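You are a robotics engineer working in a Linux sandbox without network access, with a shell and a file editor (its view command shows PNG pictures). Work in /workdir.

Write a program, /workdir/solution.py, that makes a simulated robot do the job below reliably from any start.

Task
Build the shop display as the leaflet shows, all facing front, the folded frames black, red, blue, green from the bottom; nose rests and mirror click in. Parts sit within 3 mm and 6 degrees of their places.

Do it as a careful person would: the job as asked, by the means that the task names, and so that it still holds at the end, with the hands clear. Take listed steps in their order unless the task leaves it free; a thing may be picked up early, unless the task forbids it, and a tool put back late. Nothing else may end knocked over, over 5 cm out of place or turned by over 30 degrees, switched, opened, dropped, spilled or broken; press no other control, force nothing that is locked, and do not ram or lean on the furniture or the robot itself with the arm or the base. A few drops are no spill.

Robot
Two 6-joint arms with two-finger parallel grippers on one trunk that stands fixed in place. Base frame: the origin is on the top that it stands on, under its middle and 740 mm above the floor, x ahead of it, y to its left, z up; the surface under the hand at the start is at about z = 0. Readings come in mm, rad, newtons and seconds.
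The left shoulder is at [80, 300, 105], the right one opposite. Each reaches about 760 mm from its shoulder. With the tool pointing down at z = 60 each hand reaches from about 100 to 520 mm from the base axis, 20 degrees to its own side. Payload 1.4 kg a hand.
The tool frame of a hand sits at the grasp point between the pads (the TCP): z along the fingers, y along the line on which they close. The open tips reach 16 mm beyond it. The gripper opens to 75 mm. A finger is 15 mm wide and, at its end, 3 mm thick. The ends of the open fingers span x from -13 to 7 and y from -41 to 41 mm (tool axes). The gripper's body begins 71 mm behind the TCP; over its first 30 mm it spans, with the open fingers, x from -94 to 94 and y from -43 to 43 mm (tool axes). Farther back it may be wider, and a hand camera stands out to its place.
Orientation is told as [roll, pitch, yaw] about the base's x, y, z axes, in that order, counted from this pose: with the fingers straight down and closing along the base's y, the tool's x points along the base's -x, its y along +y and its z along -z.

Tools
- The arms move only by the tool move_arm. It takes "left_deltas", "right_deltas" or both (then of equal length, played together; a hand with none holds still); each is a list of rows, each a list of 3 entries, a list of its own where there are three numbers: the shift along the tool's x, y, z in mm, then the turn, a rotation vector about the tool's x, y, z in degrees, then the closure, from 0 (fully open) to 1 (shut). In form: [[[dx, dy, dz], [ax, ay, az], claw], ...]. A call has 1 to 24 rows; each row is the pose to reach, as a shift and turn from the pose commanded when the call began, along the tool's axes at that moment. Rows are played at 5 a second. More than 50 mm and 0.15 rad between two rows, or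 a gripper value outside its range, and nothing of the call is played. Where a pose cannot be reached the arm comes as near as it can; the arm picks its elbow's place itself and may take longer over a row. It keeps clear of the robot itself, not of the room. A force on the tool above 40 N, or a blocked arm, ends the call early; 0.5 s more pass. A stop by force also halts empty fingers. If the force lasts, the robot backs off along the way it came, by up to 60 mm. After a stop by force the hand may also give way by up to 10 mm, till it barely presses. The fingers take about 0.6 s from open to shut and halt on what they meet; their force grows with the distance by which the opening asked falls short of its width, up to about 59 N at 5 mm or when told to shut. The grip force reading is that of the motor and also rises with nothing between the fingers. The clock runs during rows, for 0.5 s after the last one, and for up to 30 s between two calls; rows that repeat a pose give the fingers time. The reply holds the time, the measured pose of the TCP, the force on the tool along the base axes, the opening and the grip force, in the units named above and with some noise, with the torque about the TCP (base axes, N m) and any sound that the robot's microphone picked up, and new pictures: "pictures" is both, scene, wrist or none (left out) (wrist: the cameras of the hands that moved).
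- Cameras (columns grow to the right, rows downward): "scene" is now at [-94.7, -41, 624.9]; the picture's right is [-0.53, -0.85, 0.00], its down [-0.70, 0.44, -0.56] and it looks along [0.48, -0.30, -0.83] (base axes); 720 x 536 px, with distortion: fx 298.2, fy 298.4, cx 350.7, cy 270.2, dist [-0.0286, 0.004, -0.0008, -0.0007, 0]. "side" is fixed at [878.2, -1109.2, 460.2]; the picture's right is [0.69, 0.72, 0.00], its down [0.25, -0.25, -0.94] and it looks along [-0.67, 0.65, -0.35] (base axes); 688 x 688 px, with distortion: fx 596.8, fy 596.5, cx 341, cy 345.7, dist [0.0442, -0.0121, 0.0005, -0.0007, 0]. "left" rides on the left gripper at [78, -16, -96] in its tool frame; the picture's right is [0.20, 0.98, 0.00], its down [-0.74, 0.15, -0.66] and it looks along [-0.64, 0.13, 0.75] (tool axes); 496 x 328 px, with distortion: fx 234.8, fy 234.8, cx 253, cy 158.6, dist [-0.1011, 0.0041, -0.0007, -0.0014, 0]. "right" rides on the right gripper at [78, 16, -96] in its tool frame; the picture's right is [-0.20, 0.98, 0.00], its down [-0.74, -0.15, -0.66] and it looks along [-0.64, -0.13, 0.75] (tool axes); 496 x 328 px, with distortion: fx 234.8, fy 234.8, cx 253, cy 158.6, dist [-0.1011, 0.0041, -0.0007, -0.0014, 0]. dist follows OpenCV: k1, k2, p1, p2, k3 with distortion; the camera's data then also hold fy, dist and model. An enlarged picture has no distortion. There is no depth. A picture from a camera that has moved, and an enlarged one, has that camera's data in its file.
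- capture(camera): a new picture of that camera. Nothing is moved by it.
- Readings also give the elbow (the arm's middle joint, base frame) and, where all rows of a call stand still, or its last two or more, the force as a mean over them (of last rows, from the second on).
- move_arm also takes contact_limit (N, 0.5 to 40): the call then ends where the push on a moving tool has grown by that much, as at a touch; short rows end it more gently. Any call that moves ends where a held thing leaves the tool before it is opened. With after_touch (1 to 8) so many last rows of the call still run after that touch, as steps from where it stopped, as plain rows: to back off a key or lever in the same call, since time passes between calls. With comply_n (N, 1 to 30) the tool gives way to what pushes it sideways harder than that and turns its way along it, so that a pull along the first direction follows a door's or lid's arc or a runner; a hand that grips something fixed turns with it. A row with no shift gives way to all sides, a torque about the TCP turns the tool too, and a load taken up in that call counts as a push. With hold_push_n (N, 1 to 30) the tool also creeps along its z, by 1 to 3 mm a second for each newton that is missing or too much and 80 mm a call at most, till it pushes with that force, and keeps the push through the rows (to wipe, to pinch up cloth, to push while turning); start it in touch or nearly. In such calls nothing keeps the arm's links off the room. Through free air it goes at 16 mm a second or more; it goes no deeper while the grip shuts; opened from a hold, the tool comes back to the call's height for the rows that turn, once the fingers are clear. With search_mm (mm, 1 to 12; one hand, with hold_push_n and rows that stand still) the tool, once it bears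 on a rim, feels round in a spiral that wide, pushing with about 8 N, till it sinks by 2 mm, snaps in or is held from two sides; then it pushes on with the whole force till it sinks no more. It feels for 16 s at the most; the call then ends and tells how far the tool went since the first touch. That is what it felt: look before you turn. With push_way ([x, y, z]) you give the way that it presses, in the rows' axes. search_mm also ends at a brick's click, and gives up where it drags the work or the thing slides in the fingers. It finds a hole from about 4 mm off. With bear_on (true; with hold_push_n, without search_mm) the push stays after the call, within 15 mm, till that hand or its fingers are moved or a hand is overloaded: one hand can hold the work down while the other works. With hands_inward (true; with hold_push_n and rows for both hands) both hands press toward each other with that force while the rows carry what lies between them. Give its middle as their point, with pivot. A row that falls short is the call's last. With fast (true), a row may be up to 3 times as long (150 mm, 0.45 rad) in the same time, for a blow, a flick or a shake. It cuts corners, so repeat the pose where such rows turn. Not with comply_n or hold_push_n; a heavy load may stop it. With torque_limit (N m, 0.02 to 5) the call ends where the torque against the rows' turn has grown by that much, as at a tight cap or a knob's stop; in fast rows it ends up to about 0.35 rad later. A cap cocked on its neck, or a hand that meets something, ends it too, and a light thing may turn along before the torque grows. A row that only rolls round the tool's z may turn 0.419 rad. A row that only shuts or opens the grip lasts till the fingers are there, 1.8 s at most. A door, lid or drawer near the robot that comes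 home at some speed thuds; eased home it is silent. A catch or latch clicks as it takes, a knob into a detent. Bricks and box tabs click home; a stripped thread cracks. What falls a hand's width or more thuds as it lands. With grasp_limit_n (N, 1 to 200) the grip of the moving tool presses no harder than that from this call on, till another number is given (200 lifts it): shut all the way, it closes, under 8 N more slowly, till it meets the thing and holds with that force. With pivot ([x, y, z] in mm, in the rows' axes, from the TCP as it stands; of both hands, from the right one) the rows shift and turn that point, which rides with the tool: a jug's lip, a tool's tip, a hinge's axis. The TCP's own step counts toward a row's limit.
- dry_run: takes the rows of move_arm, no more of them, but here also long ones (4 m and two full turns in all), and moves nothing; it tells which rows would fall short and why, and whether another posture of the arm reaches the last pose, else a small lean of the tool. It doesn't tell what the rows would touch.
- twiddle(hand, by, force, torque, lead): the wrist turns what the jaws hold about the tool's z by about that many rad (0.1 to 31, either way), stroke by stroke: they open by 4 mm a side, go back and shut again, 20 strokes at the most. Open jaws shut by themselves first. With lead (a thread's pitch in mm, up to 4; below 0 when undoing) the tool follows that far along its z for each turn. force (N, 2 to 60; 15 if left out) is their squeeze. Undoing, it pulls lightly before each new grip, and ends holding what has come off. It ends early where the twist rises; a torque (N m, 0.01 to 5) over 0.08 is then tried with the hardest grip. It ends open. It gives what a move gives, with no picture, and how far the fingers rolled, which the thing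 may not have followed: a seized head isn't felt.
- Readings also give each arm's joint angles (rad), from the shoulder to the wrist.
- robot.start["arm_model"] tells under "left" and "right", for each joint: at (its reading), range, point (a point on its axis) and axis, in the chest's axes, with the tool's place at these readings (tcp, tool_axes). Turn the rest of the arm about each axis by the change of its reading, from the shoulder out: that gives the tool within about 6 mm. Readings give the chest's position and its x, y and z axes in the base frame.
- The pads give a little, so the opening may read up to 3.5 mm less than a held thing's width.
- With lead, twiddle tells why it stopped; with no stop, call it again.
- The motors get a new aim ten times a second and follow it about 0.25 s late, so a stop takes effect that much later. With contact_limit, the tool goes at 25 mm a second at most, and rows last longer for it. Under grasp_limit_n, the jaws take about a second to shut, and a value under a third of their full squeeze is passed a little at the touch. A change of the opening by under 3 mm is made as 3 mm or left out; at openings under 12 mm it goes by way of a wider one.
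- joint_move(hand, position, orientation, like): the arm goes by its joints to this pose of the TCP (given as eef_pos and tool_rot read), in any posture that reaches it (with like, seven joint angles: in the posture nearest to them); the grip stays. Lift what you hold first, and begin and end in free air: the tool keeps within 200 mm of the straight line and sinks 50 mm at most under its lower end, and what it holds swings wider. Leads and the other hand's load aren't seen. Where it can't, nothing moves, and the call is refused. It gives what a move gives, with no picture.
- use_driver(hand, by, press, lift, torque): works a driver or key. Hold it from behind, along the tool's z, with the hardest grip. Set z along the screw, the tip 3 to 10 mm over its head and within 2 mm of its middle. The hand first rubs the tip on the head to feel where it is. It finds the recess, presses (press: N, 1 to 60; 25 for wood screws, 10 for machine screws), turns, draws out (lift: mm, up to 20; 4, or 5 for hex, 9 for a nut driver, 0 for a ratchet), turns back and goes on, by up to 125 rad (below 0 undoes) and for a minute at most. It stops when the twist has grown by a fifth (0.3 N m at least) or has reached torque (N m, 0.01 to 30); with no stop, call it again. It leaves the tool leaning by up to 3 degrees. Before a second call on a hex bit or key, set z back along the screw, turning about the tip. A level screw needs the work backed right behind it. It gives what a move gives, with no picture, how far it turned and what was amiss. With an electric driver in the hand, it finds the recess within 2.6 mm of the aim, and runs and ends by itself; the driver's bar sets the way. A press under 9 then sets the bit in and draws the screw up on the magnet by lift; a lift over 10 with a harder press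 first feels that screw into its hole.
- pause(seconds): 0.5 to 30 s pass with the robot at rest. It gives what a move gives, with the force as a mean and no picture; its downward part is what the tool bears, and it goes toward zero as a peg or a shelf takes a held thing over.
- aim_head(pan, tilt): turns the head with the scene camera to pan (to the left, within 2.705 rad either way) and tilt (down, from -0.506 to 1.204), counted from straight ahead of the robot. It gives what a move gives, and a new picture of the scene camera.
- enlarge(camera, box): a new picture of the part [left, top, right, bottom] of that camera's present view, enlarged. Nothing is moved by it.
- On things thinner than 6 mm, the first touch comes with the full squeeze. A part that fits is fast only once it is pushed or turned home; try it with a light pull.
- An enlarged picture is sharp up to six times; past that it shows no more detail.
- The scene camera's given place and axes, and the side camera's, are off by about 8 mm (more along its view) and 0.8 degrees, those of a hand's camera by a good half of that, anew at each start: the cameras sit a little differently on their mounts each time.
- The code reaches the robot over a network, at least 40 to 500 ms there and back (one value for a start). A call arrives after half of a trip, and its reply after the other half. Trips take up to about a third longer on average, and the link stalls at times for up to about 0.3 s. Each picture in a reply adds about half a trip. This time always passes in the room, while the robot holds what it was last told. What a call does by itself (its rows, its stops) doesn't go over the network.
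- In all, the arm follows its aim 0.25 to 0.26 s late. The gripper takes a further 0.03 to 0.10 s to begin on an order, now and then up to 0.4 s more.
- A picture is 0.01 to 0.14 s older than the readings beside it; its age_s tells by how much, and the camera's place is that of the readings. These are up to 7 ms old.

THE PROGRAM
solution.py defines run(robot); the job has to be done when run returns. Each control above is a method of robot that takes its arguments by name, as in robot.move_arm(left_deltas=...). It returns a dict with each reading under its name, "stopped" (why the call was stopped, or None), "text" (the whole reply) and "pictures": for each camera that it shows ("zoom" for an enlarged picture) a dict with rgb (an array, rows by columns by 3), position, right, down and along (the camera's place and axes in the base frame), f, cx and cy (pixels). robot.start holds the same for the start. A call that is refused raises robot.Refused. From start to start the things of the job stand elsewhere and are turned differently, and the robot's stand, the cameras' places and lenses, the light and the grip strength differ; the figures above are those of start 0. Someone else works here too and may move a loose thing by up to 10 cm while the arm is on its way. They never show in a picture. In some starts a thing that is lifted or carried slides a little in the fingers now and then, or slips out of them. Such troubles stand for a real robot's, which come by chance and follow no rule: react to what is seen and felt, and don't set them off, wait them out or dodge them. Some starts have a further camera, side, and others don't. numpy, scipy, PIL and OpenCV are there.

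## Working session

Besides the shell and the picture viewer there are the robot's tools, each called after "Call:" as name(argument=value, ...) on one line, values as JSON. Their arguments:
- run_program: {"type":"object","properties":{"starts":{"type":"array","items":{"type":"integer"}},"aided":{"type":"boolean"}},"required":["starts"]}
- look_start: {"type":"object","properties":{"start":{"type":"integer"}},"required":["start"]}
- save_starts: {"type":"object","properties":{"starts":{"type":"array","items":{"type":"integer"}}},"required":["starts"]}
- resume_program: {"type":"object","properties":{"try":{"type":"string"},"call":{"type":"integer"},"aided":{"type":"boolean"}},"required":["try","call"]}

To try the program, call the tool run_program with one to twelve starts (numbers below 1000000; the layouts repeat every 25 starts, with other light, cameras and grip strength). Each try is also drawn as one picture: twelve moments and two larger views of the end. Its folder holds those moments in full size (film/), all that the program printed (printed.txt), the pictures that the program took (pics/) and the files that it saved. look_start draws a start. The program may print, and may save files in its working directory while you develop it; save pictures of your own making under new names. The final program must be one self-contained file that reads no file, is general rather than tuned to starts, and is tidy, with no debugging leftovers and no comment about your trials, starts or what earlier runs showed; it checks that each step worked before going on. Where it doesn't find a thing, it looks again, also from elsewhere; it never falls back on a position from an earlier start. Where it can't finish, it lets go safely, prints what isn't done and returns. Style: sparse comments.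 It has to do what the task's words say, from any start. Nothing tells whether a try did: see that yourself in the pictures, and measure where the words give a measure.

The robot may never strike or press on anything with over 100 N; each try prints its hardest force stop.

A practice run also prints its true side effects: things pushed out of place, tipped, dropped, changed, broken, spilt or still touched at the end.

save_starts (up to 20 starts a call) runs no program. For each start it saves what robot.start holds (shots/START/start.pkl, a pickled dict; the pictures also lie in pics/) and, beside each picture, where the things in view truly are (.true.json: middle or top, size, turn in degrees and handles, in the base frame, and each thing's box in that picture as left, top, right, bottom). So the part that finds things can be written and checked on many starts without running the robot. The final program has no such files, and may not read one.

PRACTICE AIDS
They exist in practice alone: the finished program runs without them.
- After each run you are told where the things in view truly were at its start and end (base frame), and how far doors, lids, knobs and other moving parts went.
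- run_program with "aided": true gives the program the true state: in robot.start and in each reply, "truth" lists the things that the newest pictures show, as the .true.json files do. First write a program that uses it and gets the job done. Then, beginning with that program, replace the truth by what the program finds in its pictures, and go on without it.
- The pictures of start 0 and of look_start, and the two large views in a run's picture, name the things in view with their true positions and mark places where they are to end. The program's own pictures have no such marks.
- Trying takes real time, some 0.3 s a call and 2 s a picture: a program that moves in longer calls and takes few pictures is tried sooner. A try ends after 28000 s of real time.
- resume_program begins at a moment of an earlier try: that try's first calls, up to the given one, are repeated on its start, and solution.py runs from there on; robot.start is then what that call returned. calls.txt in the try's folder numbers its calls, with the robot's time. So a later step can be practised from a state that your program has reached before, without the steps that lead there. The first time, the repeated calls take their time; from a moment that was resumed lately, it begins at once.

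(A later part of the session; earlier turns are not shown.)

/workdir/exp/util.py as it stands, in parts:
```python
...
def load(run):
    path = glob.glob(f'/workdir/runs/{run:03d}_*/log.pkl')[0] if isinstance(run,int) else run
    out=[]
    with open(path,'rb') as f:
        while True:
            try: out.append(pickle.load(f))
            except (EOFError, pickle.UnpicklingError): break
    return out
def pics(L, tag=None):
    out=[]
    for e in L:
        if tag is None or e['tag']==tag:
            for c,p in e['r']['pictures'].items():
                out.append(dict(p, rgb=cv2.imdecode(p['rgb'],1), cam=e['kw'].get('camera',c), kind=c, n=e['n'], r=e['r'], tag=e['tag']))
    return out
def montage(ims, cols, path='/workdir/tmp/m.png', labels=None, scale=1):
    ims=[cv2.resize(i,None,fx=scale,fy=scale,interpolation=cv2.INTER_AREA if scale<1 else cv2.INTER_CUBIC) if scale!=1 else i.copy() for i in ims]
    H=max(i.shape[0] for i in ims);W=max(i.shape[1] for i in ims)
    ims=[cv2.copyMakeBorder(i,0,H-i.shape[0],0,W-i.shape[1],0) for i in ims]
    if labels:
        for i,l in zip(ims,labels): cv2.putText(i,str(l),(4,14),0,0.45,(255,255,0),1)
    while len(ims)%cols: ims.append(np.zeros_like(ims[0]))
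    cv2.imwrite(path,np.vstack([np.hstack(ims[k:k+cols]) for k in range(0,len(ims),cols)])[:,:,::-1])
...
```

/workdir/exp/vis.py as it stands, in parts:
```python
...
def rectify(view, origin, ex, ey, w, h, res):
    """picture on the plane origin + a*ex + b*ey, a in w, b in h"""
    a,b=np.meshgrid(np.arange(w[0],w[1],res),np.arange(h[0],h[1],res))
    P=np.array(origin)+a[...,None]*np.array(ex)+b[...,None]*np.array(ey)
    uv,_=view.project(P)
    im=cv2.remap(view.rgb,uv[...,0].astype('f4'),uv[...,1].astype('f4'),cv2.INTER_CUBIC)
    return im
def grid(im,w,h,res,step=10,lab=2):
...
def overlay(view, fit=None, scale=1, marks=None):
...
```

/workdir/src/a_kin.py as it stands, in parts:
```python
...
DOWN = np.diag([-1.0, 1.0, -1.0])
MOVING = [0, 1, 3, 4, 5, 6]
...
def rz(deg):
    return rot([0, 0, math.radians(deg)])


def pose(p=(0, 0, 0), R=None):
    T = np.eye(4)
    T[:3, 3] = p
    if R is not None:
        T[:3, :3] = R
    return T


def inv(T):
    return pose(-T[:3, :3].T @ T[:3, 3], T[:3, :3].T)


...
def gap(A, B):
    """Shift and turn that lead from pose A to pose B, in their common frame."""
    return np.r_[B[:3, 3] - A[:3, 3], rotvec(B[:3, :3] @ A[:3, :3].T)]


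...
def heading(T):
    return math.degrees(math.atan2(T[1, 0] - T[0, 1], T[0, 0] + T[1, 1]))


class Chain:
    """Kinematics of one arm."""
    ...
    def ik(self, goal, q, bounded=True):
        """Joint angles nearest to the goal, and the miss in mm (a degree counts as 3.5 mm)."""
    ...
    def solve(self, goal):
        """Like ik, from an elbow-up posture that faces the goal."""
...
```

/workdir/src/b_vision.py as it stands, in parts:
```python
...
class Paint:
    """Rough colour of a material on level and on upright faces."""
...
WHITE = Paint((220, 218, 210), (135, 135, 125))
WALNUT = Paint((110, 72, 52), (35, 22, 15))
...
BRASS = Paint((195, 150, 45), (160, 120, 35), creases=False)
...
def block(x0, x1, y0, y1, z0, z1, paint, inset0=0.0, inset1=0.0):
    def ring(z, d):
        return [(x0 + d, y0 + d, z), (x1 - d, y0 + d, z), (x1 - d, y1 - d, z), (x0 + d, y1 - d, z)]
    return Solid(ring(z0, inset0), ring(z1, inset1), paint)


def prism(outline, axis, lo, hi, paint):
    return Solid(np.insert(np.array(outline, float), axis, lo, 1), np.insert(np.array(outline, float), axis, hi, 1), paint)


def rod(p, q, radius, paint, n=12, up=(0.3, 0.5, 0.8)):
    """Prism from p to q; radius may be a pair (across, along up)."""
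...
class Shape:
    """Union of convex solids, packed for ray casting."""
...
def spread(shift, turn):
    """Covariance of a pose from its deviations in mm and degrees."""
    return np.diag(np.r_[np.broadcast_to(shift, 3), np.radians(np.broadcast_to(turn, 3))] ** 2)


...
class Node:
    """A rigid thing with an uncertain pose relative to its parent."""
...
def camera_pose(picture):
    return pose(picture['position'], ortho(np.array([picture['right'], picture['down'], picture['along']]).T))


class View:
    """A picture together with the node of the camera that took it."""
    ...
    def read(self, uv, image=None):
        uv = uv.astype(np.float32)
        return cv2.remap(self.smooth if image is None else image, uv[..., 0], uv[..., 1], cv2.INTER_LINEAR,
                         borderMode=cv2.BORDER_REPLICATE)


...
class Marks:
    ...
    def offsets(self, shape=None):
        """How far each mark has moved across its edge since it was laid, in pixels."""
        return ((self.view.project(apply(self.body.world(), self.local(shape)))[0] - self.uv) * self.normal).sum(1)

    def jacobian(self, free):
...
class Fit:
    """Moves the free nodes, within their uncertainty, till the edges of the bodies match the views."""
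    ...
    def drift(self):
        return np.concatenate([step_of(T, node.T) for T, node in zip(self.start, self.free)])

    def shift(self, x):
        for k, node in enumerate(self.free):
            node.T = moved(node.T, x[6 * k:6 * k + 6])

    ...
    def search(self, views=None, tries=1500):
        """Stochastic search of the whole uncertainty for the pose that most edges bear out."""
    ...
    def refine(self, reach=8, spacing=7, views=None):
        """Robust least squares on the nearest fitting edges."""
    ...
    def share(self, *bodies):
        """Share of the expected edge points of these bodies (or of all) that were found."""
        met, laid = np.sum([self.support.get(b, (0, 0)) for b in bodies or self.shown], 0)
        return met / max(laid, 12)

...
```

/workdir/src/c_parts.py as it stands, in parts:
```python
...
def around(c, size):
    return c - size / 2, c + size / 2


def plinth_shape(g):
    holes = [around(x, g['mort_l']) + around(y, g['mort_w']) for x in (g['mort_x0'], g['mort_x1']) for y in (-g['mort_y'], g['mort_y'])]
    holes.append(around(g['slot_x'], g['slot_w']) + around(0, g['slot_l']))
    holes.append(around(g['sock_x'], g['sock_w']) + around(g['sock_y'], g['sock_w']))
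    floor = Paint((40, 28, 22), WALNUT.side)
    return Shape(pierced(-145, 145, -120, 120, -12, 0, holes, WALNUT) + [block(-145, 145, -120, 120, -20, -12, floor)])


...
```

View /workdir/tmp/m.png

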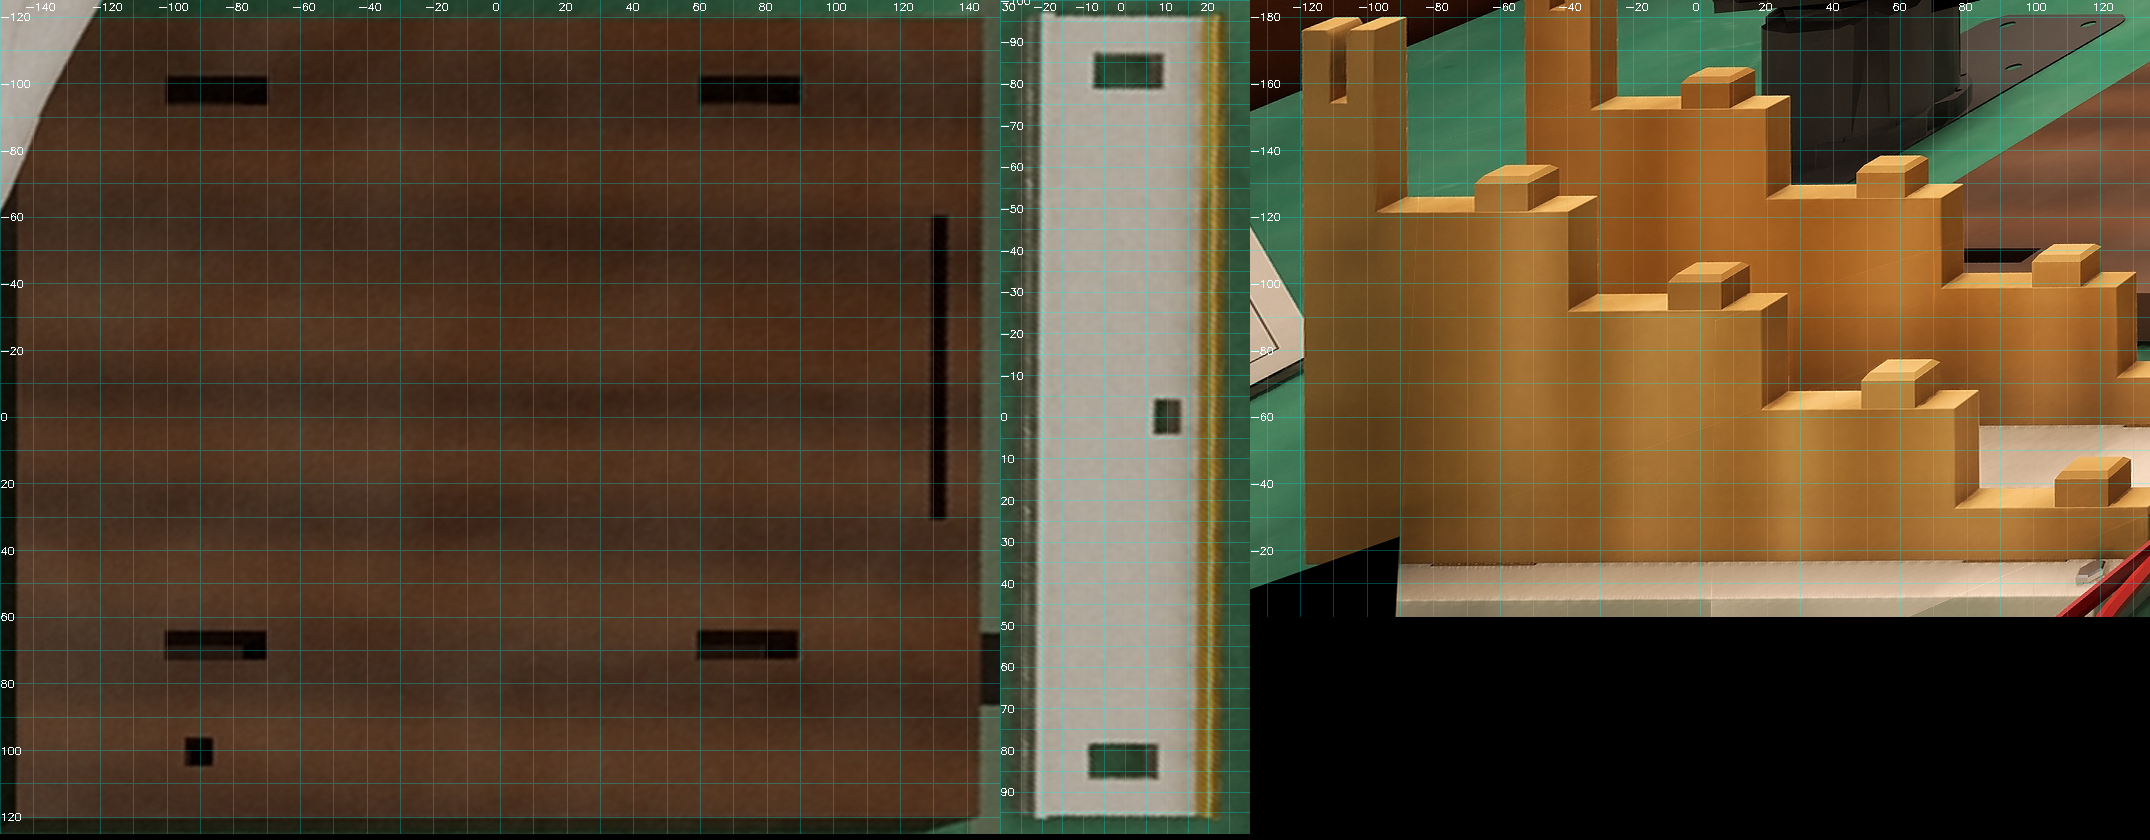

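```bash
cd /workdir/exp; cat > g2.py <<'E'
from vis import *
L=load(4)
P={p['n']:p for p in pics(L)}
pl=Node('pl',Shape([block(-145,145,-120,120,-20,0,WALNUT)]),pose([316,-324,20]))
sh=[Node('sh',Shape([block(-22,22,-96,96,0,5,WHITE)]),pose([x,y,0],rz(a)),cov=spread([1,1,.01],[.01,.01,.5])) for x,y,a in ((193,-58,-2),(274,-72,-1),(336,-60,0),(400,-73,0))]
hb=Node('hb',Shape([block(-2,2,-100,100,0,70,WHITE)]),pose([115,-65,3]))
cam=Node('head',None,camera_pose(P[48]),cov=spread(8,0.8))
V={n:View(P[n],cam) for n in range(48,59)}
f=Fit(list(V.values())[1:],[pl,hb]+sh,[pl,hb]+sh,[cam])
f.search([V[49]]); f.refine(views=[V[49]]); f.refine(); f.refine(4)
print(f.drift()*[1,1,1,57,57,57], f.share())
def mos(ns,z,w,h,res):
    out=None
    for n in ns:
        im=rectify(V[n],[0,0,z],[1,0,0],[0,1,0],w,h,res)
        out=im if out is None else np.where((im.min(2)>0)[...,None],im,out)
    return grid(out,w,h,res)
a=mos([48,54,55,56,57,58],15,(80,450),(-190,135),0.4)
b=mos([48,49],16,(80,450),(-770,-470),0.5)
w,h=(-30,30),(-100,100)
cam2=Node('side',None,camera_pose(P[71]),cov=spread(8,0.8))
V2=[View(P[n],cam2) for n in (72,74,75,76,73,71)]
f=Fit(V2,[pl,hb]+sh,[pl,hb]+sh,[cam2])
f.search(); f.refine(); f.refine(4)
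w,h=(-40,40),(-230,0)
c=grid(np.max([rectify(v,[140,95,0],[0,1,0],[0,0,-1],w,h,0.3) for v in (V2[5],)],0),w,h,0.3)
cv2.imwrite('/workdir/tmp/m.png',np.hstack([cv2.copyMakeBorder(i,0,820-i.shape[0],0,0,0) for i in (a,b,c)])[:,:,::-1])
E
time python3 g2.py
```

```text
[ 5.85 -2.64  3.03 -1.21  0.19 -1.2 ] 0.6681045419944177
real	0m1.650s
user	0m1.905s
sys	0m0.281s
```

View /workdir/tmp/m.png

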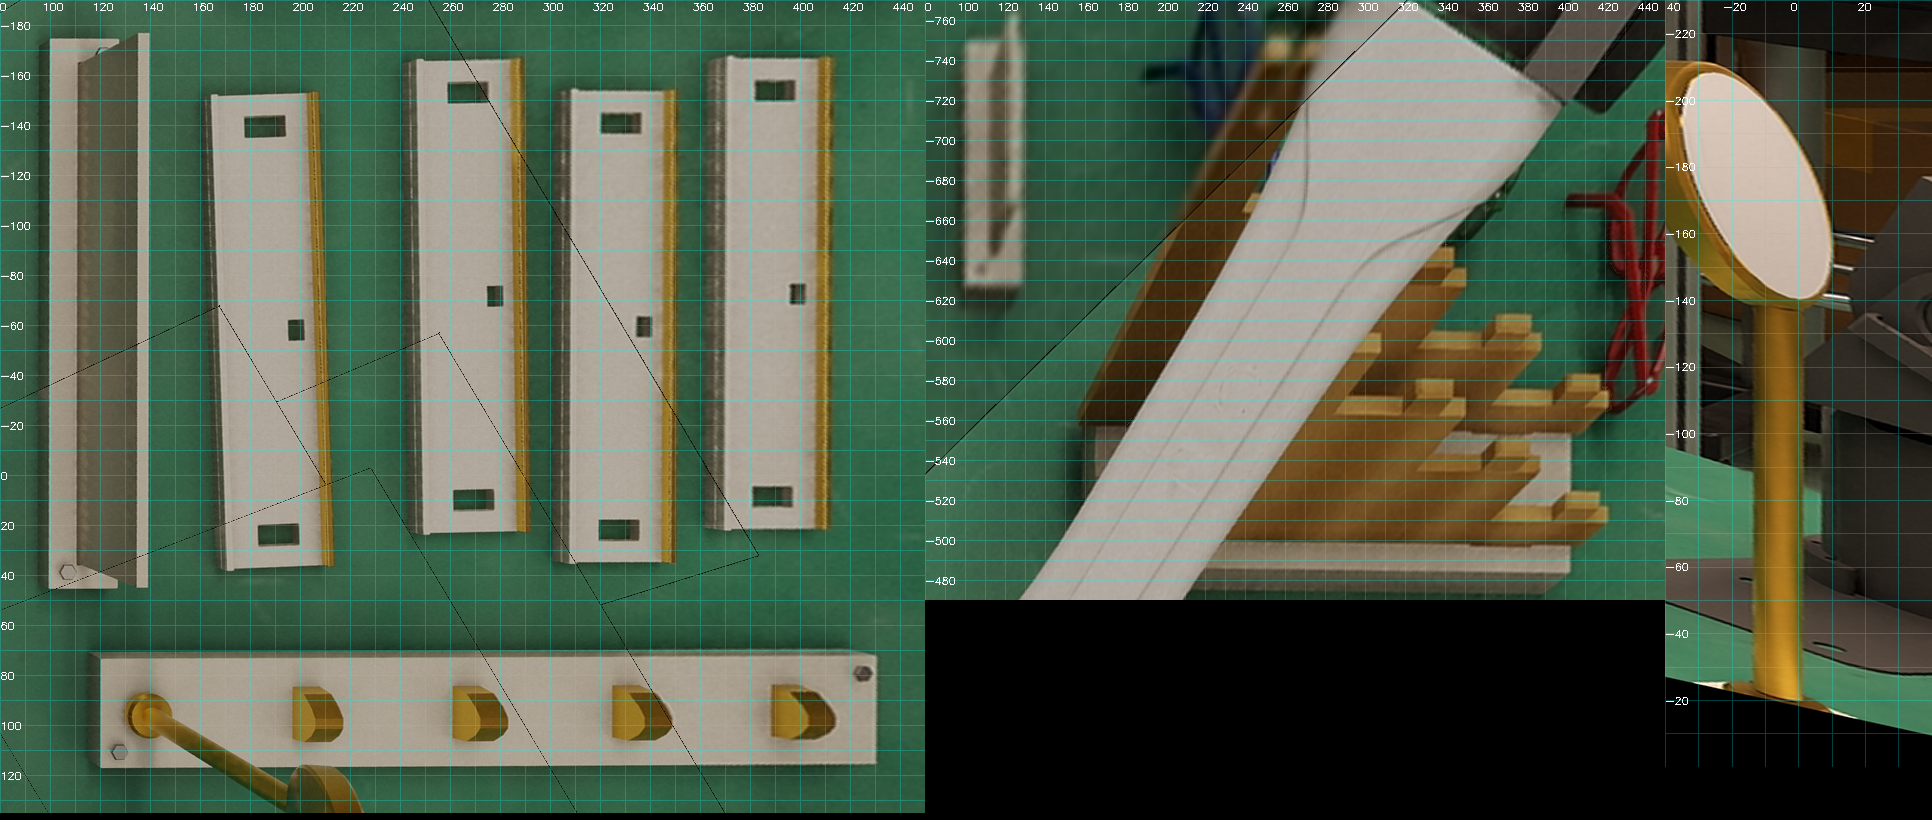

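```bash
cd /workdir; cat >> src/c_parts.py <<'E'


def rest_shape(g):
    half = [(g['r_y0'], 0), (g['r_y1'], g['r_z1']), (g['r_y2'], g['r_z2']), (g['r_y3'], g['r_z3']), (g['r_y4'], g['r_z4'])]
    outline = half + [(-y, z) for y, z in half[::-1]]
    peg = around(0, 6) + around(0, 8)
    return Shape([prism(outline, 0, *around(0, g['r_t']), BRASS), block(*peg, -g['r_peg'] + 1.5, 0, BRASS), block(*peg, -g['r_peg'], -g['r_peg'] + 1.5, BRASS, 1.5)])


GLASS = Paint((215, 210, 200), (200, 195, 185), edges=False)
SIGN = Paint((0, 0, 0), (0, 0, 0), edges=False)


def mirror_shape(g):
    n = np.array([math.cos(g['m_tilt'] / 57.3), 0, math.sin(g['m_tilt'] / 57.3)])
    c = np.array([g['m_x'], 0, g['m_z']])
    t = g['m_t'] / 2
    peg = around(0, 8) + around(0, 8)
    return Shape([rod([0, 0, 0], [0, 0, g['m_ch']], g['m_cr'], BRASS, 20), rod([0, 0, 0], [0, 0, g['m_z'] - g['m_r'] + 2], g['m_sr'], BRASS, 16),
                  rod(c - t * n, c + t * n, g['m_r'], BRASS, 28), rod(c, c + (t + 0.1) * n, g['m_r'] - 3, GLASS),
                  block(*peg, -g['m_peg'] + 2, 0, BRASS), block(*peg, -g['m_peg'], -g['m_peg'] + 2, BRASS, 2)])


def board_shape(width, height):
    y = width / 2
    return Shape([block(-2, 2, -y, y, 0, height, WHITE), block(-2.1, 2.1, -y + 0.1, y - 0.1, 0.1, height - 0.1, SIGN)][:1])


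def holder_shape(length, width, height):
    return Shape([block(*around(0, length), *around(0, width), 0, height, WHITE)])
E
cat > exp/ba.py <<'E'
from vis import *
import json, os
G=dict(mort_l=30.8,mort_w=8.8,mort_x0=-85,mort_x1=75,mort_y=83,mid_y=-15,slot_x=132,slot_w=4.8,slot_l=90.8,sock_x=-90,sock_y=100,sock_w=8.6,
 sh_hx=0,sh_hl=17,sh_hw=8.8,sh_hy=83,sh_px=11,sh_pl=6.6,sh_pw=8.6,sh_t=5,lip_b=3,lip_bh=11,lip_f=3,lip_fh=11,
 p_front=127,p_run=58,p_z0=16,p_rise=30,t_x0=106,t_l=16,t_w=8,t_h=8,t_c=2,t_i=2,p_back=-127,p_top=161,n_z=139,n_x=-116,n_w=4.8,n_c=2,f_x0=-73.5,f_x1=86.5,f_l=30,f_h=12,
 r_y0=10.7,r_y1=10,r_z1=8,r_y2=7.5,r_z2=13,r_y3=5,r_z3=16.5,r_y4=1.7,r_z4=18,r_t=11,r_peg=5,
 m_tilt=0,m_x=0,m_z=162,m_t=8,m_ch=5,m_cr=9,m_r=32,m_sr=4,m_peg=10,
 st_l=312,st_w=44,st_h=14,ph_l=240,ph_w=88,ph_h=16,hh_l=28,hh_w=220,hh_h=15,nh_l=28,nh_w=120,nh_h=15)
if os.path.exists('/workdir/exp/G.json'): G.update(json.load(open('/workdir/exp/G.json')))
BUILD=dict(plinth=plinth_shape,shelf=shelf_shape,panel=panel_shape,rest=rest_shape,mirror=mirror_shape,
  header=lambda g:board_shape(200,70),plate=lambda g:board_shape(90,36),
  strip=lambda g:holder_shape(g['st_l'],g['st_w'],g['st_h']),rack=lambda g:holder_shape(g['ph_l'],g['ph_w'],g['ph_h']),
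  hh=lambda g:holder_shape(g['hh_l'],g['hh_w'],g['hh_h']),nh=lambda g:holder_shape(g['nh_l'],g['nh_w'],g['nh_h']))
class Spy(dict):
    def __init__(s,g): super().__init__(g); s.used=set()
    def __getitem__(s,k): s.used.add(k); return super().__getitem__(k)
def mk(kind,p,a=0,cov=None,parent=None):
    n=Node(kind,BUILD[kind](G),pose(p,rz(a)),cov=cov,parent=parent); n.kind=kind; return n
def ba_step(f, params, reach=5, sig=2.0, verbose=False):
    """one joint Gauss-Newton step of poses and geometry"""
    f.refine(reach)
    J=np.vstack([m.jacobian(f.free) for m in f.marks])
    off=[m.offsets() for m in f.marks]
    r=np.concatenate([m.found-o for m,o in zip(f.marks,off)]); w=np.concatenate([m.weight for m in f.marks])
    Jg=np.zeros((len(r),len(params)))
    kinds={m.body.kind for m in f.marks if hasattr(m.body,'kind')}
    used={}
    for k in kinds:
        s=Spy(G); BUILD[k](s); used[k]=s.used
    for j,p in enumerate(params):
        g=dict(G); g[p]+=0.02
        S={k:BUILD[k](g) for k in kinds if p in used[k]}
        Jg[:,j]=np.concatenate([(m.offsets(S[m.body.kind])-o)/0.02 if getattr(m.body,'kind',0) in S else 0*o for m,o in zip(f.marks,off)])
    A=np.hstack([J,Jg]); n=J.shape[1]
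    Pm=np.zeros((A.shape[1],)*2); Pm[:n,:n]=f.prior; Pm[n:,n:]=np.eye(len(params))/sig**2
    d=np.r_[f.drift(),np.zeros(len(params))]
    # use raw quality with a softer kernel so that misplaced features pull
    q=np.concatenate([m.weight*(1+(((m.found-o))/0.8)**2)**2 for m,o in zip(f.marks,off)])
    x=np.zeros(A.shape[1])
    for b in np.geomspace(reach,0.8,8):
        w=q/(1+((r-A@x)/b)**2)**2
        H=A.T@(A*w[:,None])+Pm
        x=np.linalg.solve(H,A.T@(w*r)-Pm@d)
    f.shift(x[:n])
    for p,v in zip(params,x[n:]): G[p]=float(G[p]+v)
    S={}
    for b in f.bodies:
        if hasattr(b,'kind'):
            if b.kind not in S: S[b.kind]=BUILD[b.kind](G)
            b.shape=S[b.kind]
    sd=np.sqrt(np.diag(np.linalg.inv(H)))[n:]
    if verbose: print(' '.join('%s=%.2f(%.2f)'%(p,G[p],s) for p,s in zip(params,sd)), 'rms',np.sqrt((w*(r-A@x)**2).sum()/w.sum()))
FLAT=spread([1,1,.005],[.002,.002,.5])
def scene0():
    S={}
    S['plinth']=mk('plinth',[316,-324,20],cov=FLAT)
    for i,(x,y,a) in enumerate(((193,-58,-2),(274,-72,-1),(336,-60,0),(400,-73,0))): S['shelf%d'%i]=mk('shelf',[x,y,0],a,cov=FLAT)
    S['header']=mk('header',[115,-65,3],cov=spread(.3,.5)); S['plate']=mk('plate',[115,-685,3],cov=spread(.3,.5))
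    S['hh']=mk('hh',[115,-65,0]); S['nh']=mk('nh',[115,-685,0])
    S['strip']=mk('strip',[278,95,0],cov=spread([5,.01,.005],.002)); S['rack']=mk('rack',[283,-530,0],cov=spread([5,.01,.005],.002))
    for i,x in enumerate((205,270,335,400)): S['rest%d'%i]=mk('rest',[x,95,14],cov=spread([.2,.1,1],.1))
    S['mirror']=mk('mirror',[140,95,14],cov=spread([2,.1,1],.1))
    for i,y in enumerate((-502,-558)): S['panel%d'%i]=mk('panel',[283,y,16],cov=spread([.3,.1,.3],.1))
    return S
E
sed -i "s/for y in (-g\['mort_y'\], g\['mort_y'\])\]/for y in (g['mid_y'] - g['mort_y'], g['mid_y'] + g['mort_y'])]/; s/around(0, g\['slot_l'\])/around(g['mid_y'], g['slot_l'])/" src/c_parts.py
cd exp; cat > g3.py <<'E'
from ba import *
import time
L=load(4); L2=load('/workdir/runs/004_start0/log.pkl')
P={p['n']:p for p in pics(L)}
S=scene0(); B=list(S.values())
groups=[('head',[49,50,51,52,53,54,55,56,57,58],8,.8),('side',[72,74,75,76,73,71],8,.8),('w',[29,30,31,32],8,3),('w',[37,38,39,40],8,3),('w',[41,42,43],8,3),('w',[64,65,66],8,3),('w',[67,68,69],8,3)]
V=[];C=[]
for name,ns,a,b in groups:
    t=time.time()
    c=Node(name,None,camera_pose(P[ns[0]]),cov=spread(a,b)); v=[View(P[n],c) for n in ns]
    f=Fit(v,B,B,[c]); 
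    vv=v[:1] if name=='w' else v
    f.search(vv); f.search(vv); f.refine(views=vv); f.search(); f.refine(); f.refine(4)
    print(name,ns[0],f.drift()*[1,1,1,57,57,57],f.share(),time.time()-t)
    V+=v; C.append(c)
f=Fit(V,B,B,C+[b for b in B if b.cov is not None])
params=[k for k in G if k[:2] not in ('f_',) and 'peg' not in k]
for r in (10,8,6,4,4): ba_step(f,params,r,verbose=r==4)
for k,b in S.items(): print(k,b.T[:3,3],round(heading(b.T),2),f.support.get(b),end='; ')
f.refine(4)
json.dump(G,open('G.json','w'))
montage([overlay(V[i],f) for i in (0,7,10,11,14,15)],3)
montage([overlay(v,f) for v in V[16:]],4,path='/workdir/tmp/m2.png')
E
time python3 g3.py
```

```text
head 49 [14.49  4.78  4.32 -0.54 -0.53 -0.71] 0.6575127026373094 3.8084607124328613
side 72 [ 1.08  8.    2.28 -0.14 -0.59  0.27] 0.5830835830835831 2.5004029273986816
w 29 [-2.57 -3.08 -1.75  0.23  2.69 -0.57] 0.5958299919807538 0.8175923824310303
w 37 [-2.45  3.79  0.39  2.75  1.71 -1.29] 0.7015384615384616 0.7511236667633057
w 41 [-3.54 -5.52  0.31 -0.63  2.15 -1.25] 0.4606141522029373 0.568429708480835
w 64 [-11.11   1.3    7.88  -2.21   3.27   2.35] 0.6597353497164461 0.6521396636962891
w 67 [ -7.14 -11.61   2.58  -4.    -0.27  -0.38] 0.7579529737206085 0.4219062328338623
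mort_l=30.74(0.13) mort_w=8.72(0.07) mort_x0=-85.20(0.09) mort_x1=74.85(0.13) mort_y=83.03(0.04) mid_y=-14.90(0.05) slot_x=132.09(0.06) slot_w=4.80(0.09) slot_l=90.92(0.30) sock_x=-90.05(0.12) sock_y=100.09(0.12) sock_w=8.65(0.15) sh_hx=1.97(0.04) sh_hl=16.89(0.07) sh_hw=8.76(0.05) sh_hy=83.00(0.03) sh_px=11.91(0.07) sh_pl=6.56(0.13) sh_pw=8.54(0.15) sh_t=5.54(0.03) lip_b=3.03(0.05) lip_bh=10.42(0.03) lip_f=2.74(0.03) lip_fh=10.33(0.04) p_front=127.02(0.19) p_run=58.11(0.04) p_z0=15.66(0.05) p_rise=30.01(0.03) t_x0=107.20(0.19) t_l=16.03(0.07) t_w=8.03(0.08) t_h=8.55(0.03) t_c=1.71(0.04) t_i=1.17(0.05) p_back=-126.94(0.23) p_top=160.75(0.13) n_z=139.08(0.28) n_x=-116.08(0.38) n_w=4.76(0.56) n_c=1.05(0.24) r_y0=10.52(0.05) r_y1=9.52(0.06) r_z1=8.95(0.29) r_y2=7.46(1.11) r_z2=12.06(1.67) r_y3=5.55(0.40) r_z3=14.92(0.51) r_y4=2.04(0.23) r_z4=17.98(0.13) r_t=11.05(0.05) m_tilt=0.21(1.20) m_x=1.46(0.49) m_z=159.70(0.67) m_t=6.51(1.04) m_ch=5.20(0.34) m_cr=8.72(0.07) m_r=33.39(0.33) m_sr=3.78(0.04) st_l=316.05(0.17) st_w=43.99(0.03) st_h=13.28(0.04) ph_l=239.06(0.19) ph_w=88.63(0.12) ph_h=15.26(0.05) hh_l=27.98(0.18) hh_w=219.98(0.13) hh_h=13.29(0.11) nh_l=28.00(2.00) nh_w=119.92(2.00) nh_h=15.77(1.93) rms 0.25369188822009686
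mort_l=30.73(0.13) mort_w=8.72(0.07) mort_x0=-85.20(0.09) mort_x1=74.84(0.13) mort_y=83.03(0.04) mid_y=-14.90(0.05) slot_x=132.09(0.06) slot_w=4.80(0.09) slot_l=90.93(0.30) sock_x=-90.05(0.12) sock_y=100.09(0.12) sock_w=8.65(0.15) sh_hx=1.97(0.04) sh_hl=16.89(0.07) sh_hw=8.76(0.05) sh_hy=83.00(0.03) sh_px=11.91(0.07) sh_pl=6.56(0.13) sh_pw=8.54(0.15) sh_t=5.54(0.03) lip_b=3.02(0.05) lip_bh=10.42(0.03) lip_f=2.74(0.03) lip_fh=10.33(0.04) p_front=127.02(0.19) p_run=58.11(0.04) p_z0=15.65(0.05) p_rise=30.01(0.03) t_x0=107.20(0.19) t_l=16.03(0.07) t_w=8.03(0.08) t_h=8.55(0.03) t_c=1.71(0.04) t_i=1.17(0.05) p_back=-126.94(0.23) p_top=160.74(0.13) n_z=139.11(0.28) n_x=-116.07(0.39) n_w=4.69(0.56) n_c=1.09(0.23) r_y0=10.52(0.05) r_y1=9.52(0.06) r_z1=8.95(0.29) r_y2=7.46(1.11) r_z2=12.05(1.67) r_y3=5.56(0.40) r_z3=14.91(0.51) r_y4=2.05(0.23) r_z4=17.98(0.13) r_t=11.05(0.05) m_tilt=0.08(1.22) m_x=1.54(0.52) m_z=159.53(0.68) m_t=6.27(1.05) m_ch=5.21(0.34) m_cr=8.72(0.07) m_r=33.34(0.33) m_sr=3.78(0.04) st_l=316.05(0.17) st_w=43.99(0.03) st_h=13.28(0.04) ph_l=239.07(0.19) ph_w=88.63(0.12) ph_h=15.26(0.05) hh_l=27.98(0.18) hh_w=219.98(0.13) hh_h=13.29(0.11) nh_l=28.00(2.00) nh_w=119.90(2.00) nh_h=15.98(1.93) rms 0.25352714098335805
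plinth [ 316.48 -324.63   20.  ] -0.35 (2715, 3305); shelf0 [192.64 -58.27   0.  ] -2.09 (1541, 1923); shelf1 [274.49 -72.25  -0.  ] -1.05 (1685, 2161); shelf2 [336.06 -59.99  -0.  ] 0.02 (1602, 2031); shelf3 [399.91 -73.42   0.  ] 0.04 (2285, 2592); header [114.97 -64.99   2.66] 0.02 (612, 682); plate [ 115. -685.    3.] -0.0 (0, 1); hh [115. -65.   0.] 0.0 (324, 561); nh [ 115. -685.    0.] 0.0 (1, 4); strip [280.  95.   0.] -0.0 (2033, 2133); rack [ 284.88 -530.      0.  ] 0.0 (559, 691); rest0 [205.03  95.06  13.41] -0.0 (145, 156); rest1 [270.03  95.03  13.51] 0.0 (172, 211); rest2 [335.05  95.04  13.56] -0.0 (219, 248); rest3 [400.11  95.03  13.6 ] 0.0 (145, 168); mirror [139.89  95.06  13.74] 0.0 (364, 843); panel0 [ 283.02 -502.12   16.46] -0.02 (1114, 1337); panel1 [ 282.95 -558.16   16.51] -0.02 (1139, 1259); 
real	0m23.766s
user	0m28.662s
sys	0m0.420s
```

View /workdir/tmp/m2.png

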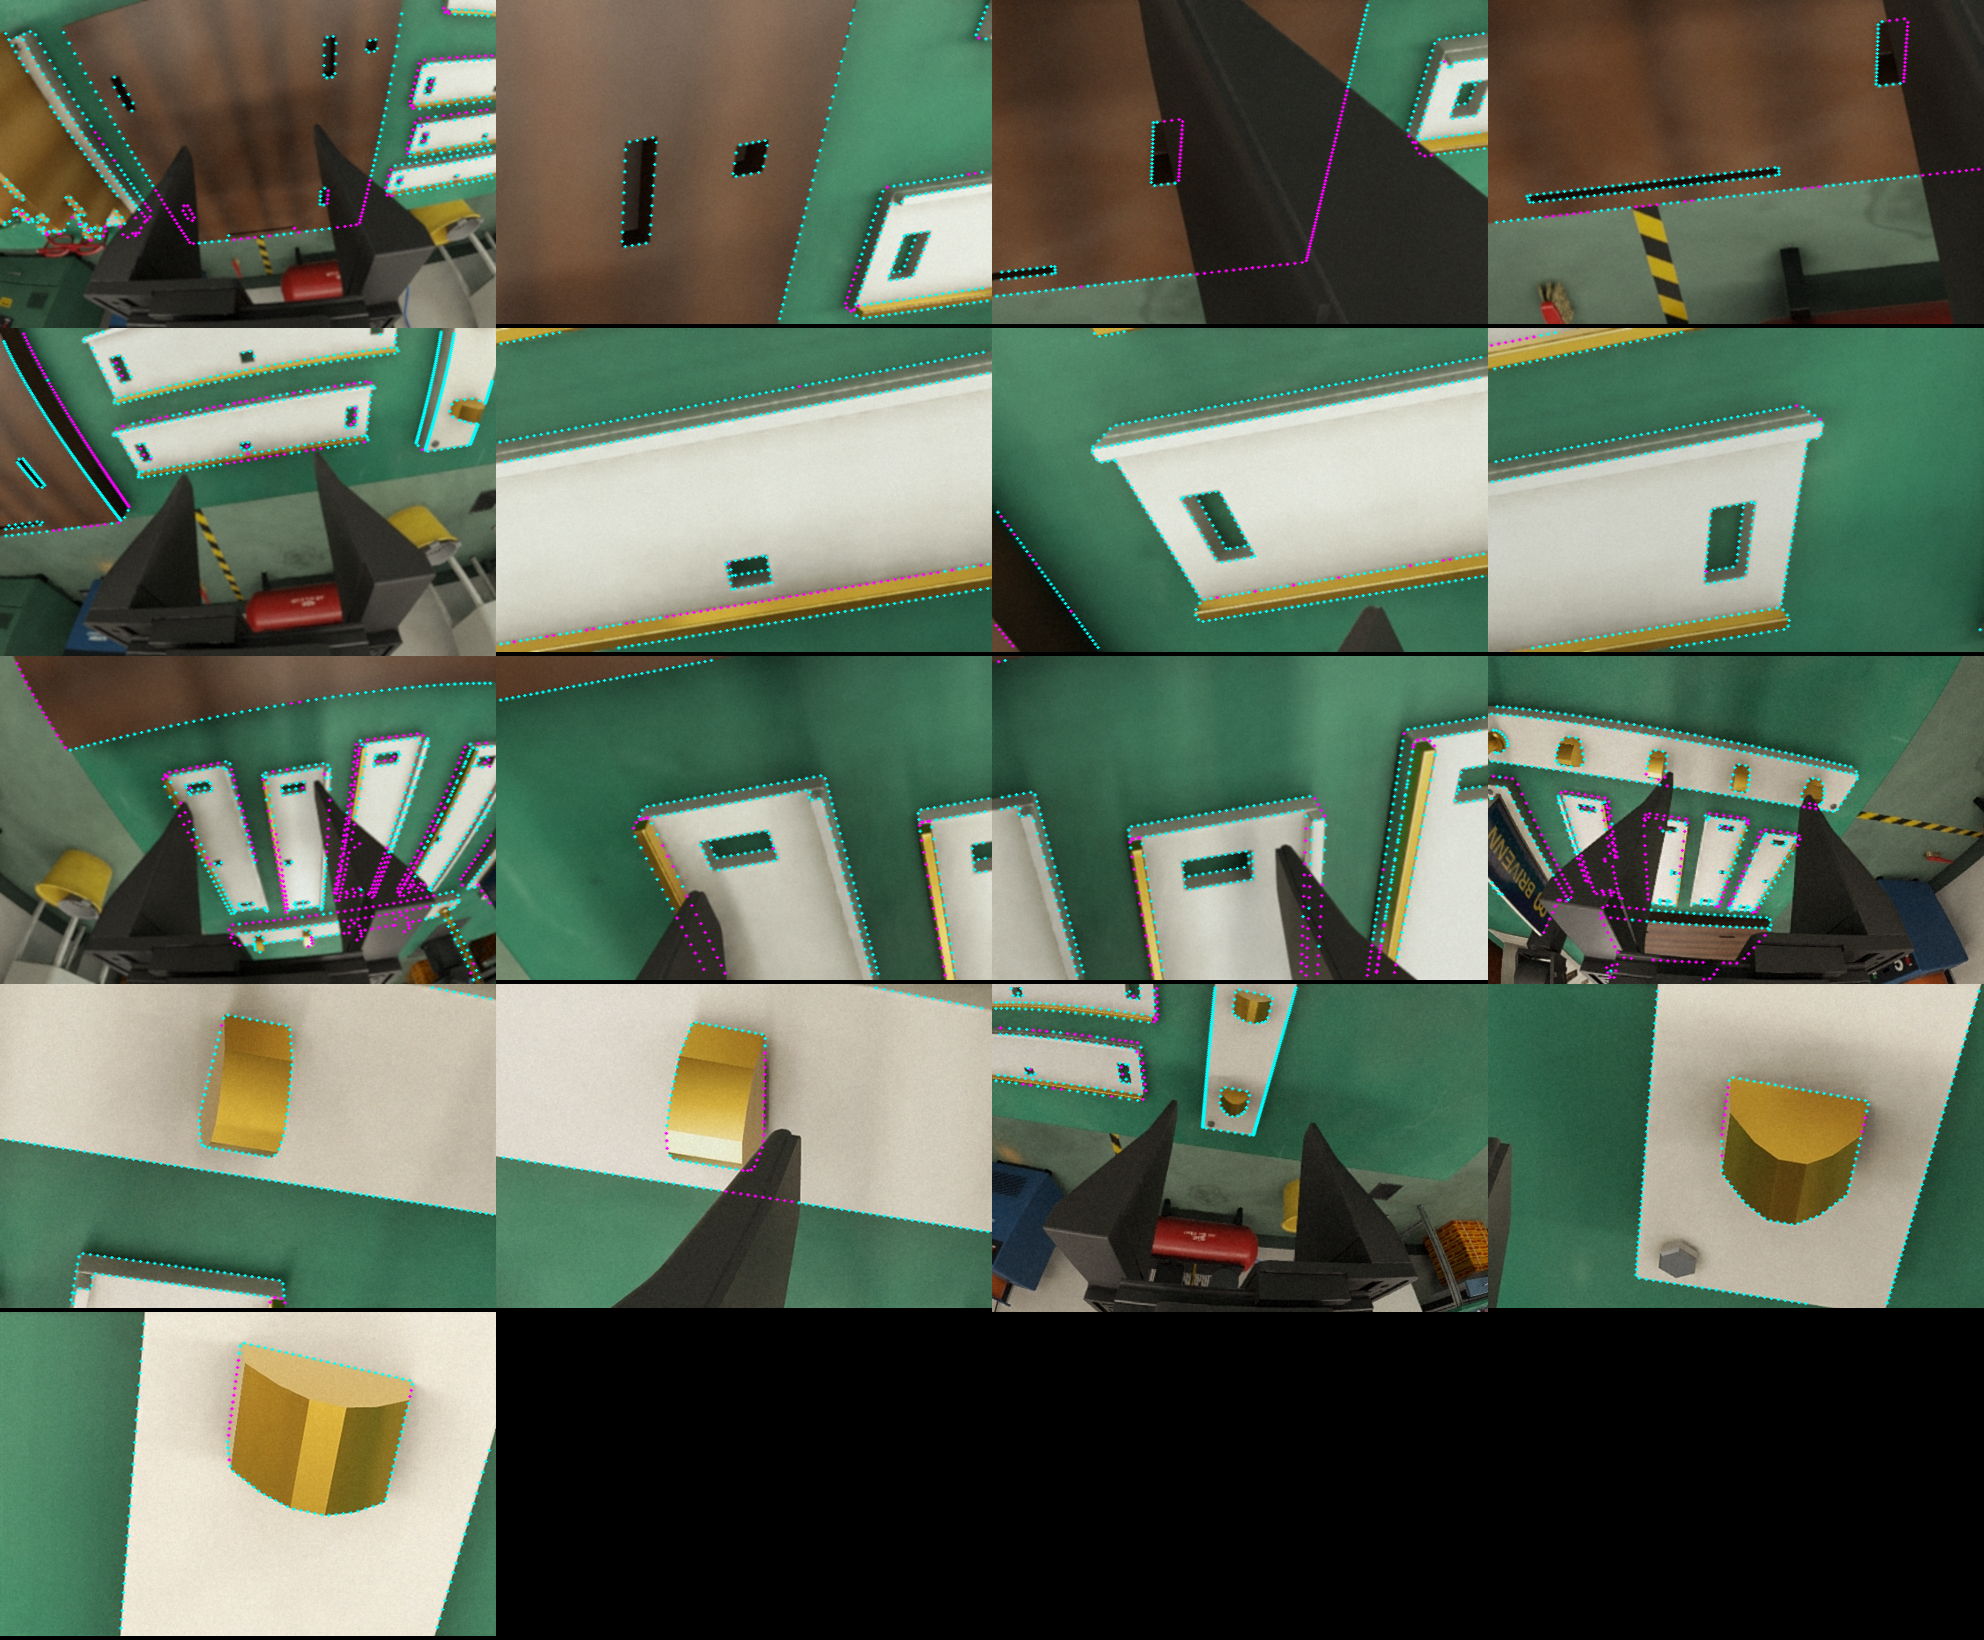

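```bash
cd /workdir/exp; python3 - <<'E'
import json
G=json.load(open('G.json'))
G.update(mort_l=30.8,mort_w=8.8,mort_x0=-85.1,mort_x1=74.9,mort_y=83,mid_y=-15,slot_x=132,slot_w=4.8,slot_l=90.8,sock_x=-90,sock_y=100,sock_w=8.6,sh_hx=2,sh_hl=16.8,sh_hw=8.8,sh_hy=83,sh_px=12,sh_pl=6.6,sh_pw=8.6,p_front=127,p_run=58.05,p_z0=16,p_top=161,p_back=-127,t_l=16,t_w=8,nh_h=13.3,n_x=-116,n_w=4.8)
json.dump(G,open('G.json','w'))
E
python3 - <<'E'
import re
s=open('ba.py').read()
s=s.replace("mk('plinth',[316,-324,20],cov=FLAT)","mk('plinth',[316.48,-324.5,20],-0.35,cov=FLAT)")
s=s.replace("((193,-58,-2),(274,-72,-1),(336,-60,0),(400,-73,0))","((192.64,-58.27,-2.09),(274.49,-72.25,-1.05),(336.06,-60,0),(399.9,-73.42,0.04))")
s=s.replace("[278,95,0]","[280,95,0]").replace("[283,-530,0]","[285,-530,0]").replace("[x,95,14]","[x,95,13.5]").replace("[140,95,14]","[140,95,13.5]")
open('ba.py','w').write(s)
E
cat > k1.py <<'E'
from ba import *
L=load(4)
P=[p for p in pics(L) if p['kind']=='right' and 0<p['n']<45]
S=scene0(); B=list(S.values())
st=L[0]['r']; ch=Chain(st['arm_model']['right'],np.array(st['chest position']))
out=[]
for p in P:
    c=Node('w',None,camera_pose(p),cov=spread(6,2.5)); v=[View(p,c)]
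    f=Fit(v,B,B,[c]); f.search(); f.search(); f.refine(); f.refine(4); f.refine(3)
    r=p['r']; T=pose(r['right_eef_pos'],Rotation.from_euler('xyz',r['right_tool_rot']).as_matrix()@DOWN)
    q=np.array(r['right_joint angles'])[MOVING]
    X=inv(T)@camera_pose(p)
    qt=ch.ik(c.T@inv(X),q,False)[0]
    print(p['n'],q,'%.2f'%f.share(),'tcp err',gap(T,c.T@inv(X))*[1,1,1,57,57,57],'dq',((qt-q)*1e3).round(0),'sd',np.sqrt(np.diag(f.cov))[[0,2,3]]*[1,1,57])
    out.append((q,c.T,X,f.cov))
pickle.dump(out,open('k1.pkl','wb'))
print(X)
E
python3 k1.py
```

```text
3 [0.   0.44 1.19 1.51 1.56 0.01] 0.89 tcp err [-2.92  3.72  0.28  1.71 -0.13  2.16] dq [  1. -15.  22.  -8. -31. -37.] sd [0.79 0.49 0.23]
5 [-0.08  0.43  1.23  1.5   1.56  0.69] 0.83 tcp err [-0.67  5.58  1.1   2.17  0.09  2.22] dq [  2.   6.  -8.   9. -37. -38.] sd [1.13 0.59 0.17]
7 [ 0.08  0.42  1.23  1.51  1.57 -0.69] 0.74 tcp err [-3.38 -0.15 -1.14  1.55  0.08  1.74] dq [-10. -20.  30. -11. -26. -41.] sd [0.71 0.43 0.18]
9 [ 0.08  0.42  1.23  1.51  1.56 -0.69] 0.74 tcp err [-2.93 -0.04 -1.34  1.51  0.02  1.83] dq [ -8. -20.  29. -11. -26. -43.] sd [0.68 0.42 0.17]
11 [-0.08  0.42  1.24  1.5   1.57  0.69] 0.90 tcp err [-0.58  5.23  1.1   2.14  0.21  2.21] dq [  2.   8. -12.  10. -36. -38.] sd [1.08 0.55 0.15]
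13 [-0.1  -0.08  1.76  1.48  1.57 -0.09] 0.80 tcp err [-2.69  4.93 -0.26  1.84 -0.09  2.12] dq [  3. -11.  11.   2. -32. -33.] sd [0.53 0.23 0.12]
14 [-0.11 -0.24  1.89  1.48  1.57 -0.1 ] 0.77 tcp err [-2.66  5.11 -0.6   1.77 -0.29  2.2 ] dq [  6. -13.  12.   1. -31. -32.] sd [0.56 0.2  0.11]
15 [-0.09  0.05  1.64  1.46  1.57 -0.09] 0.78 tcp err [-2.88  3.02 -0.15  1.85 -0.17  1.96] dq [ -3. -11.  11.  -0. -31. -38.] sd [0.69 0.26 0.13]
16 [-0.08  0.2   1.46  1.47  1.57 -0.08] 0.80 tcp err [-2.62  2.45 -0.17  1.78 -0.26  1.99] dq [ -5. -15.  17.  -4. -32. -39.] sd [0.82 0.33 0.17]
17 [-0.09 -0.08  1.92  1.32  1.57 -0.08] 0.77 tcp err [-2.77  4.8  -0.68  1.83 -0.04  2.16] dq [  3. -10.  13.   2. -32. -35.] sd [0.48 0.2  0.11]
18 [-0.09 -0.09  1.8   1.44  1.57 -0.08] 0.77 tcp err [-1.76  4.71 -0.52  1.82 -0.25  2.17] dq [  4.  -9.  10.   0. -31. -35.] sd [0.51 0.23 0.13]
19 [-0.01  0.02  1.68  1.45  1.57 -0.52] 0.73 tcp err [-3.28  1.69 -0.79  1.58 -0.26  1.79] dq [ -8. -19.  18.  -2. -29. -39.] sd [0.51 0.24 0.12]
20 [-0.16  0.03  1.67  1.45  1.57  0.35] 0.77 tcp err [-2.14  5.8   0.46  1.88 -0.42  2.41] dq [  6. -10.  10.  -1. -32. -37.] sd [0.89 0.25 0.13]
21 [-0.26 -0.04  1.72  1.45  1.57  1.11] 0.69 tcp err [ 2.13  6.44  2.01  2.2  -0.57  2.33] dq [  4.  10. -11.   3. -41. -37.] sd [1.41 0.37 0.14]
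22 [ 0.07 -0.07  1.75  1.45  1.57 -1.3 ] 0.60 tcp err [-1.12 -0.51 -1.93  1.55 -0.08  1.9 ] dq [-17. -13.  13.  -4. -29. -52.] sd [0.99 0.41 0.1 ]
23 [-0.09 -0.14  1.72  1.35  1.55 -0.11] 0.86 tcp err [-3.49  4.21 -1.32  1.04  0.08  2.66] dq [  4. -13.  17.   1. -27. -38.] sd [0.86 0.34 0.15]
24 [-0.3   0.06  1.61  1.52  1.17 -0.29] 0.79 tcp err [-0.2   3.93  1.8   1.29 -1.6   1.93] dq [  2. -11.   7.  -1. -29. -37.] sd [0.64 0.34 0.17]
25 [0.15 0.06 1.6  1.52 1.99 0.14] 0.85 tcp err [-3.99  2.13 -2.88  1.9   1.24  1.6 ] dq [ -5. -12.  19.  -5. -35. -38.] sd [0.88 0.27 0.12]
26 [-0.09 -0.08  1.76  1.48  1.58 -0.09] 0.79 tcp err [-2.66  4.36 -0.61  1.71  0.    2.12] dq [  3.  -9.   9.   1. -30. -35.] sd [0.54 0.23 0.12]
27 [-0.09  0.09  1.89  1.42  1.58 -0.09] 0.67 tcp err [-1.07  3.89  0.15  2.37 -0.6   1.46] dq [ -1. -11.   7.  -2. -35. -37.] sd [0.44 0.15 0.1 ]
28 [-0.08  0.38  1.71  1.41  1.58 -0.08] 0.68 tcp err [-1.24  2.81  0.42  2.69 -0.51  1.11] dq [ -6. -10.  10.  -5. -36. -41.] sd [0.34 0.12 0.08]
29 [-0.1  -0.12  2.03  1.24  1.58 -0.09] 0.73 tcp err [-2.64  4.29 -0.25  1.76 -0.04  2.14] dq [  3. -10.   9.   4. -30. -35.] sd [0.42 0.18 0.11]
35 [0.76 0.23 1.47 1.45 1.56 0.74] 0.78 tcp err [-4.28  2.   -1.47  0.41  1.3   2.1 ] dq [  7.   9.  -1.   5. -20. -30.] sd [0.49 0.21 0.12]
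36 [0.63 0.45 1.38 1.33 1.57 0.64] 0.82 tcp err [-4.25  1.81 -1.23  0.59  1.29  2.06] dq [  5.   8.  -3.   9. -21. -32.] sd [0.36 0.15 0.1 ]
37 [0.54 0.71 1.06 1.35 1.57 0.55] 0.84 tcp err [-2.88  1.85 -1.17  0.71  1.06  2.06] dq [  1.   9.  -7.   7. -21. -35.] sd [0.38 0.13 0.11]
41 [ 0.54  0.39  1.68  1.09  1.57 -1.02] 0.53 tcp err [-1.78 -2.59 -2.98  0.85  0.88  2.11] dq [-10.  -8.  20.  -6. -19. -49.] sd [0.32 0.21 0.07]
[[ -0.2   -0.74  -0.64  78.24]
 [  0.98  -0.15  -0.13  16.9 ]
 [ -0.    -0.66   0.75 -95.54]
 [  0.     0.     0.     1.  ]]
```

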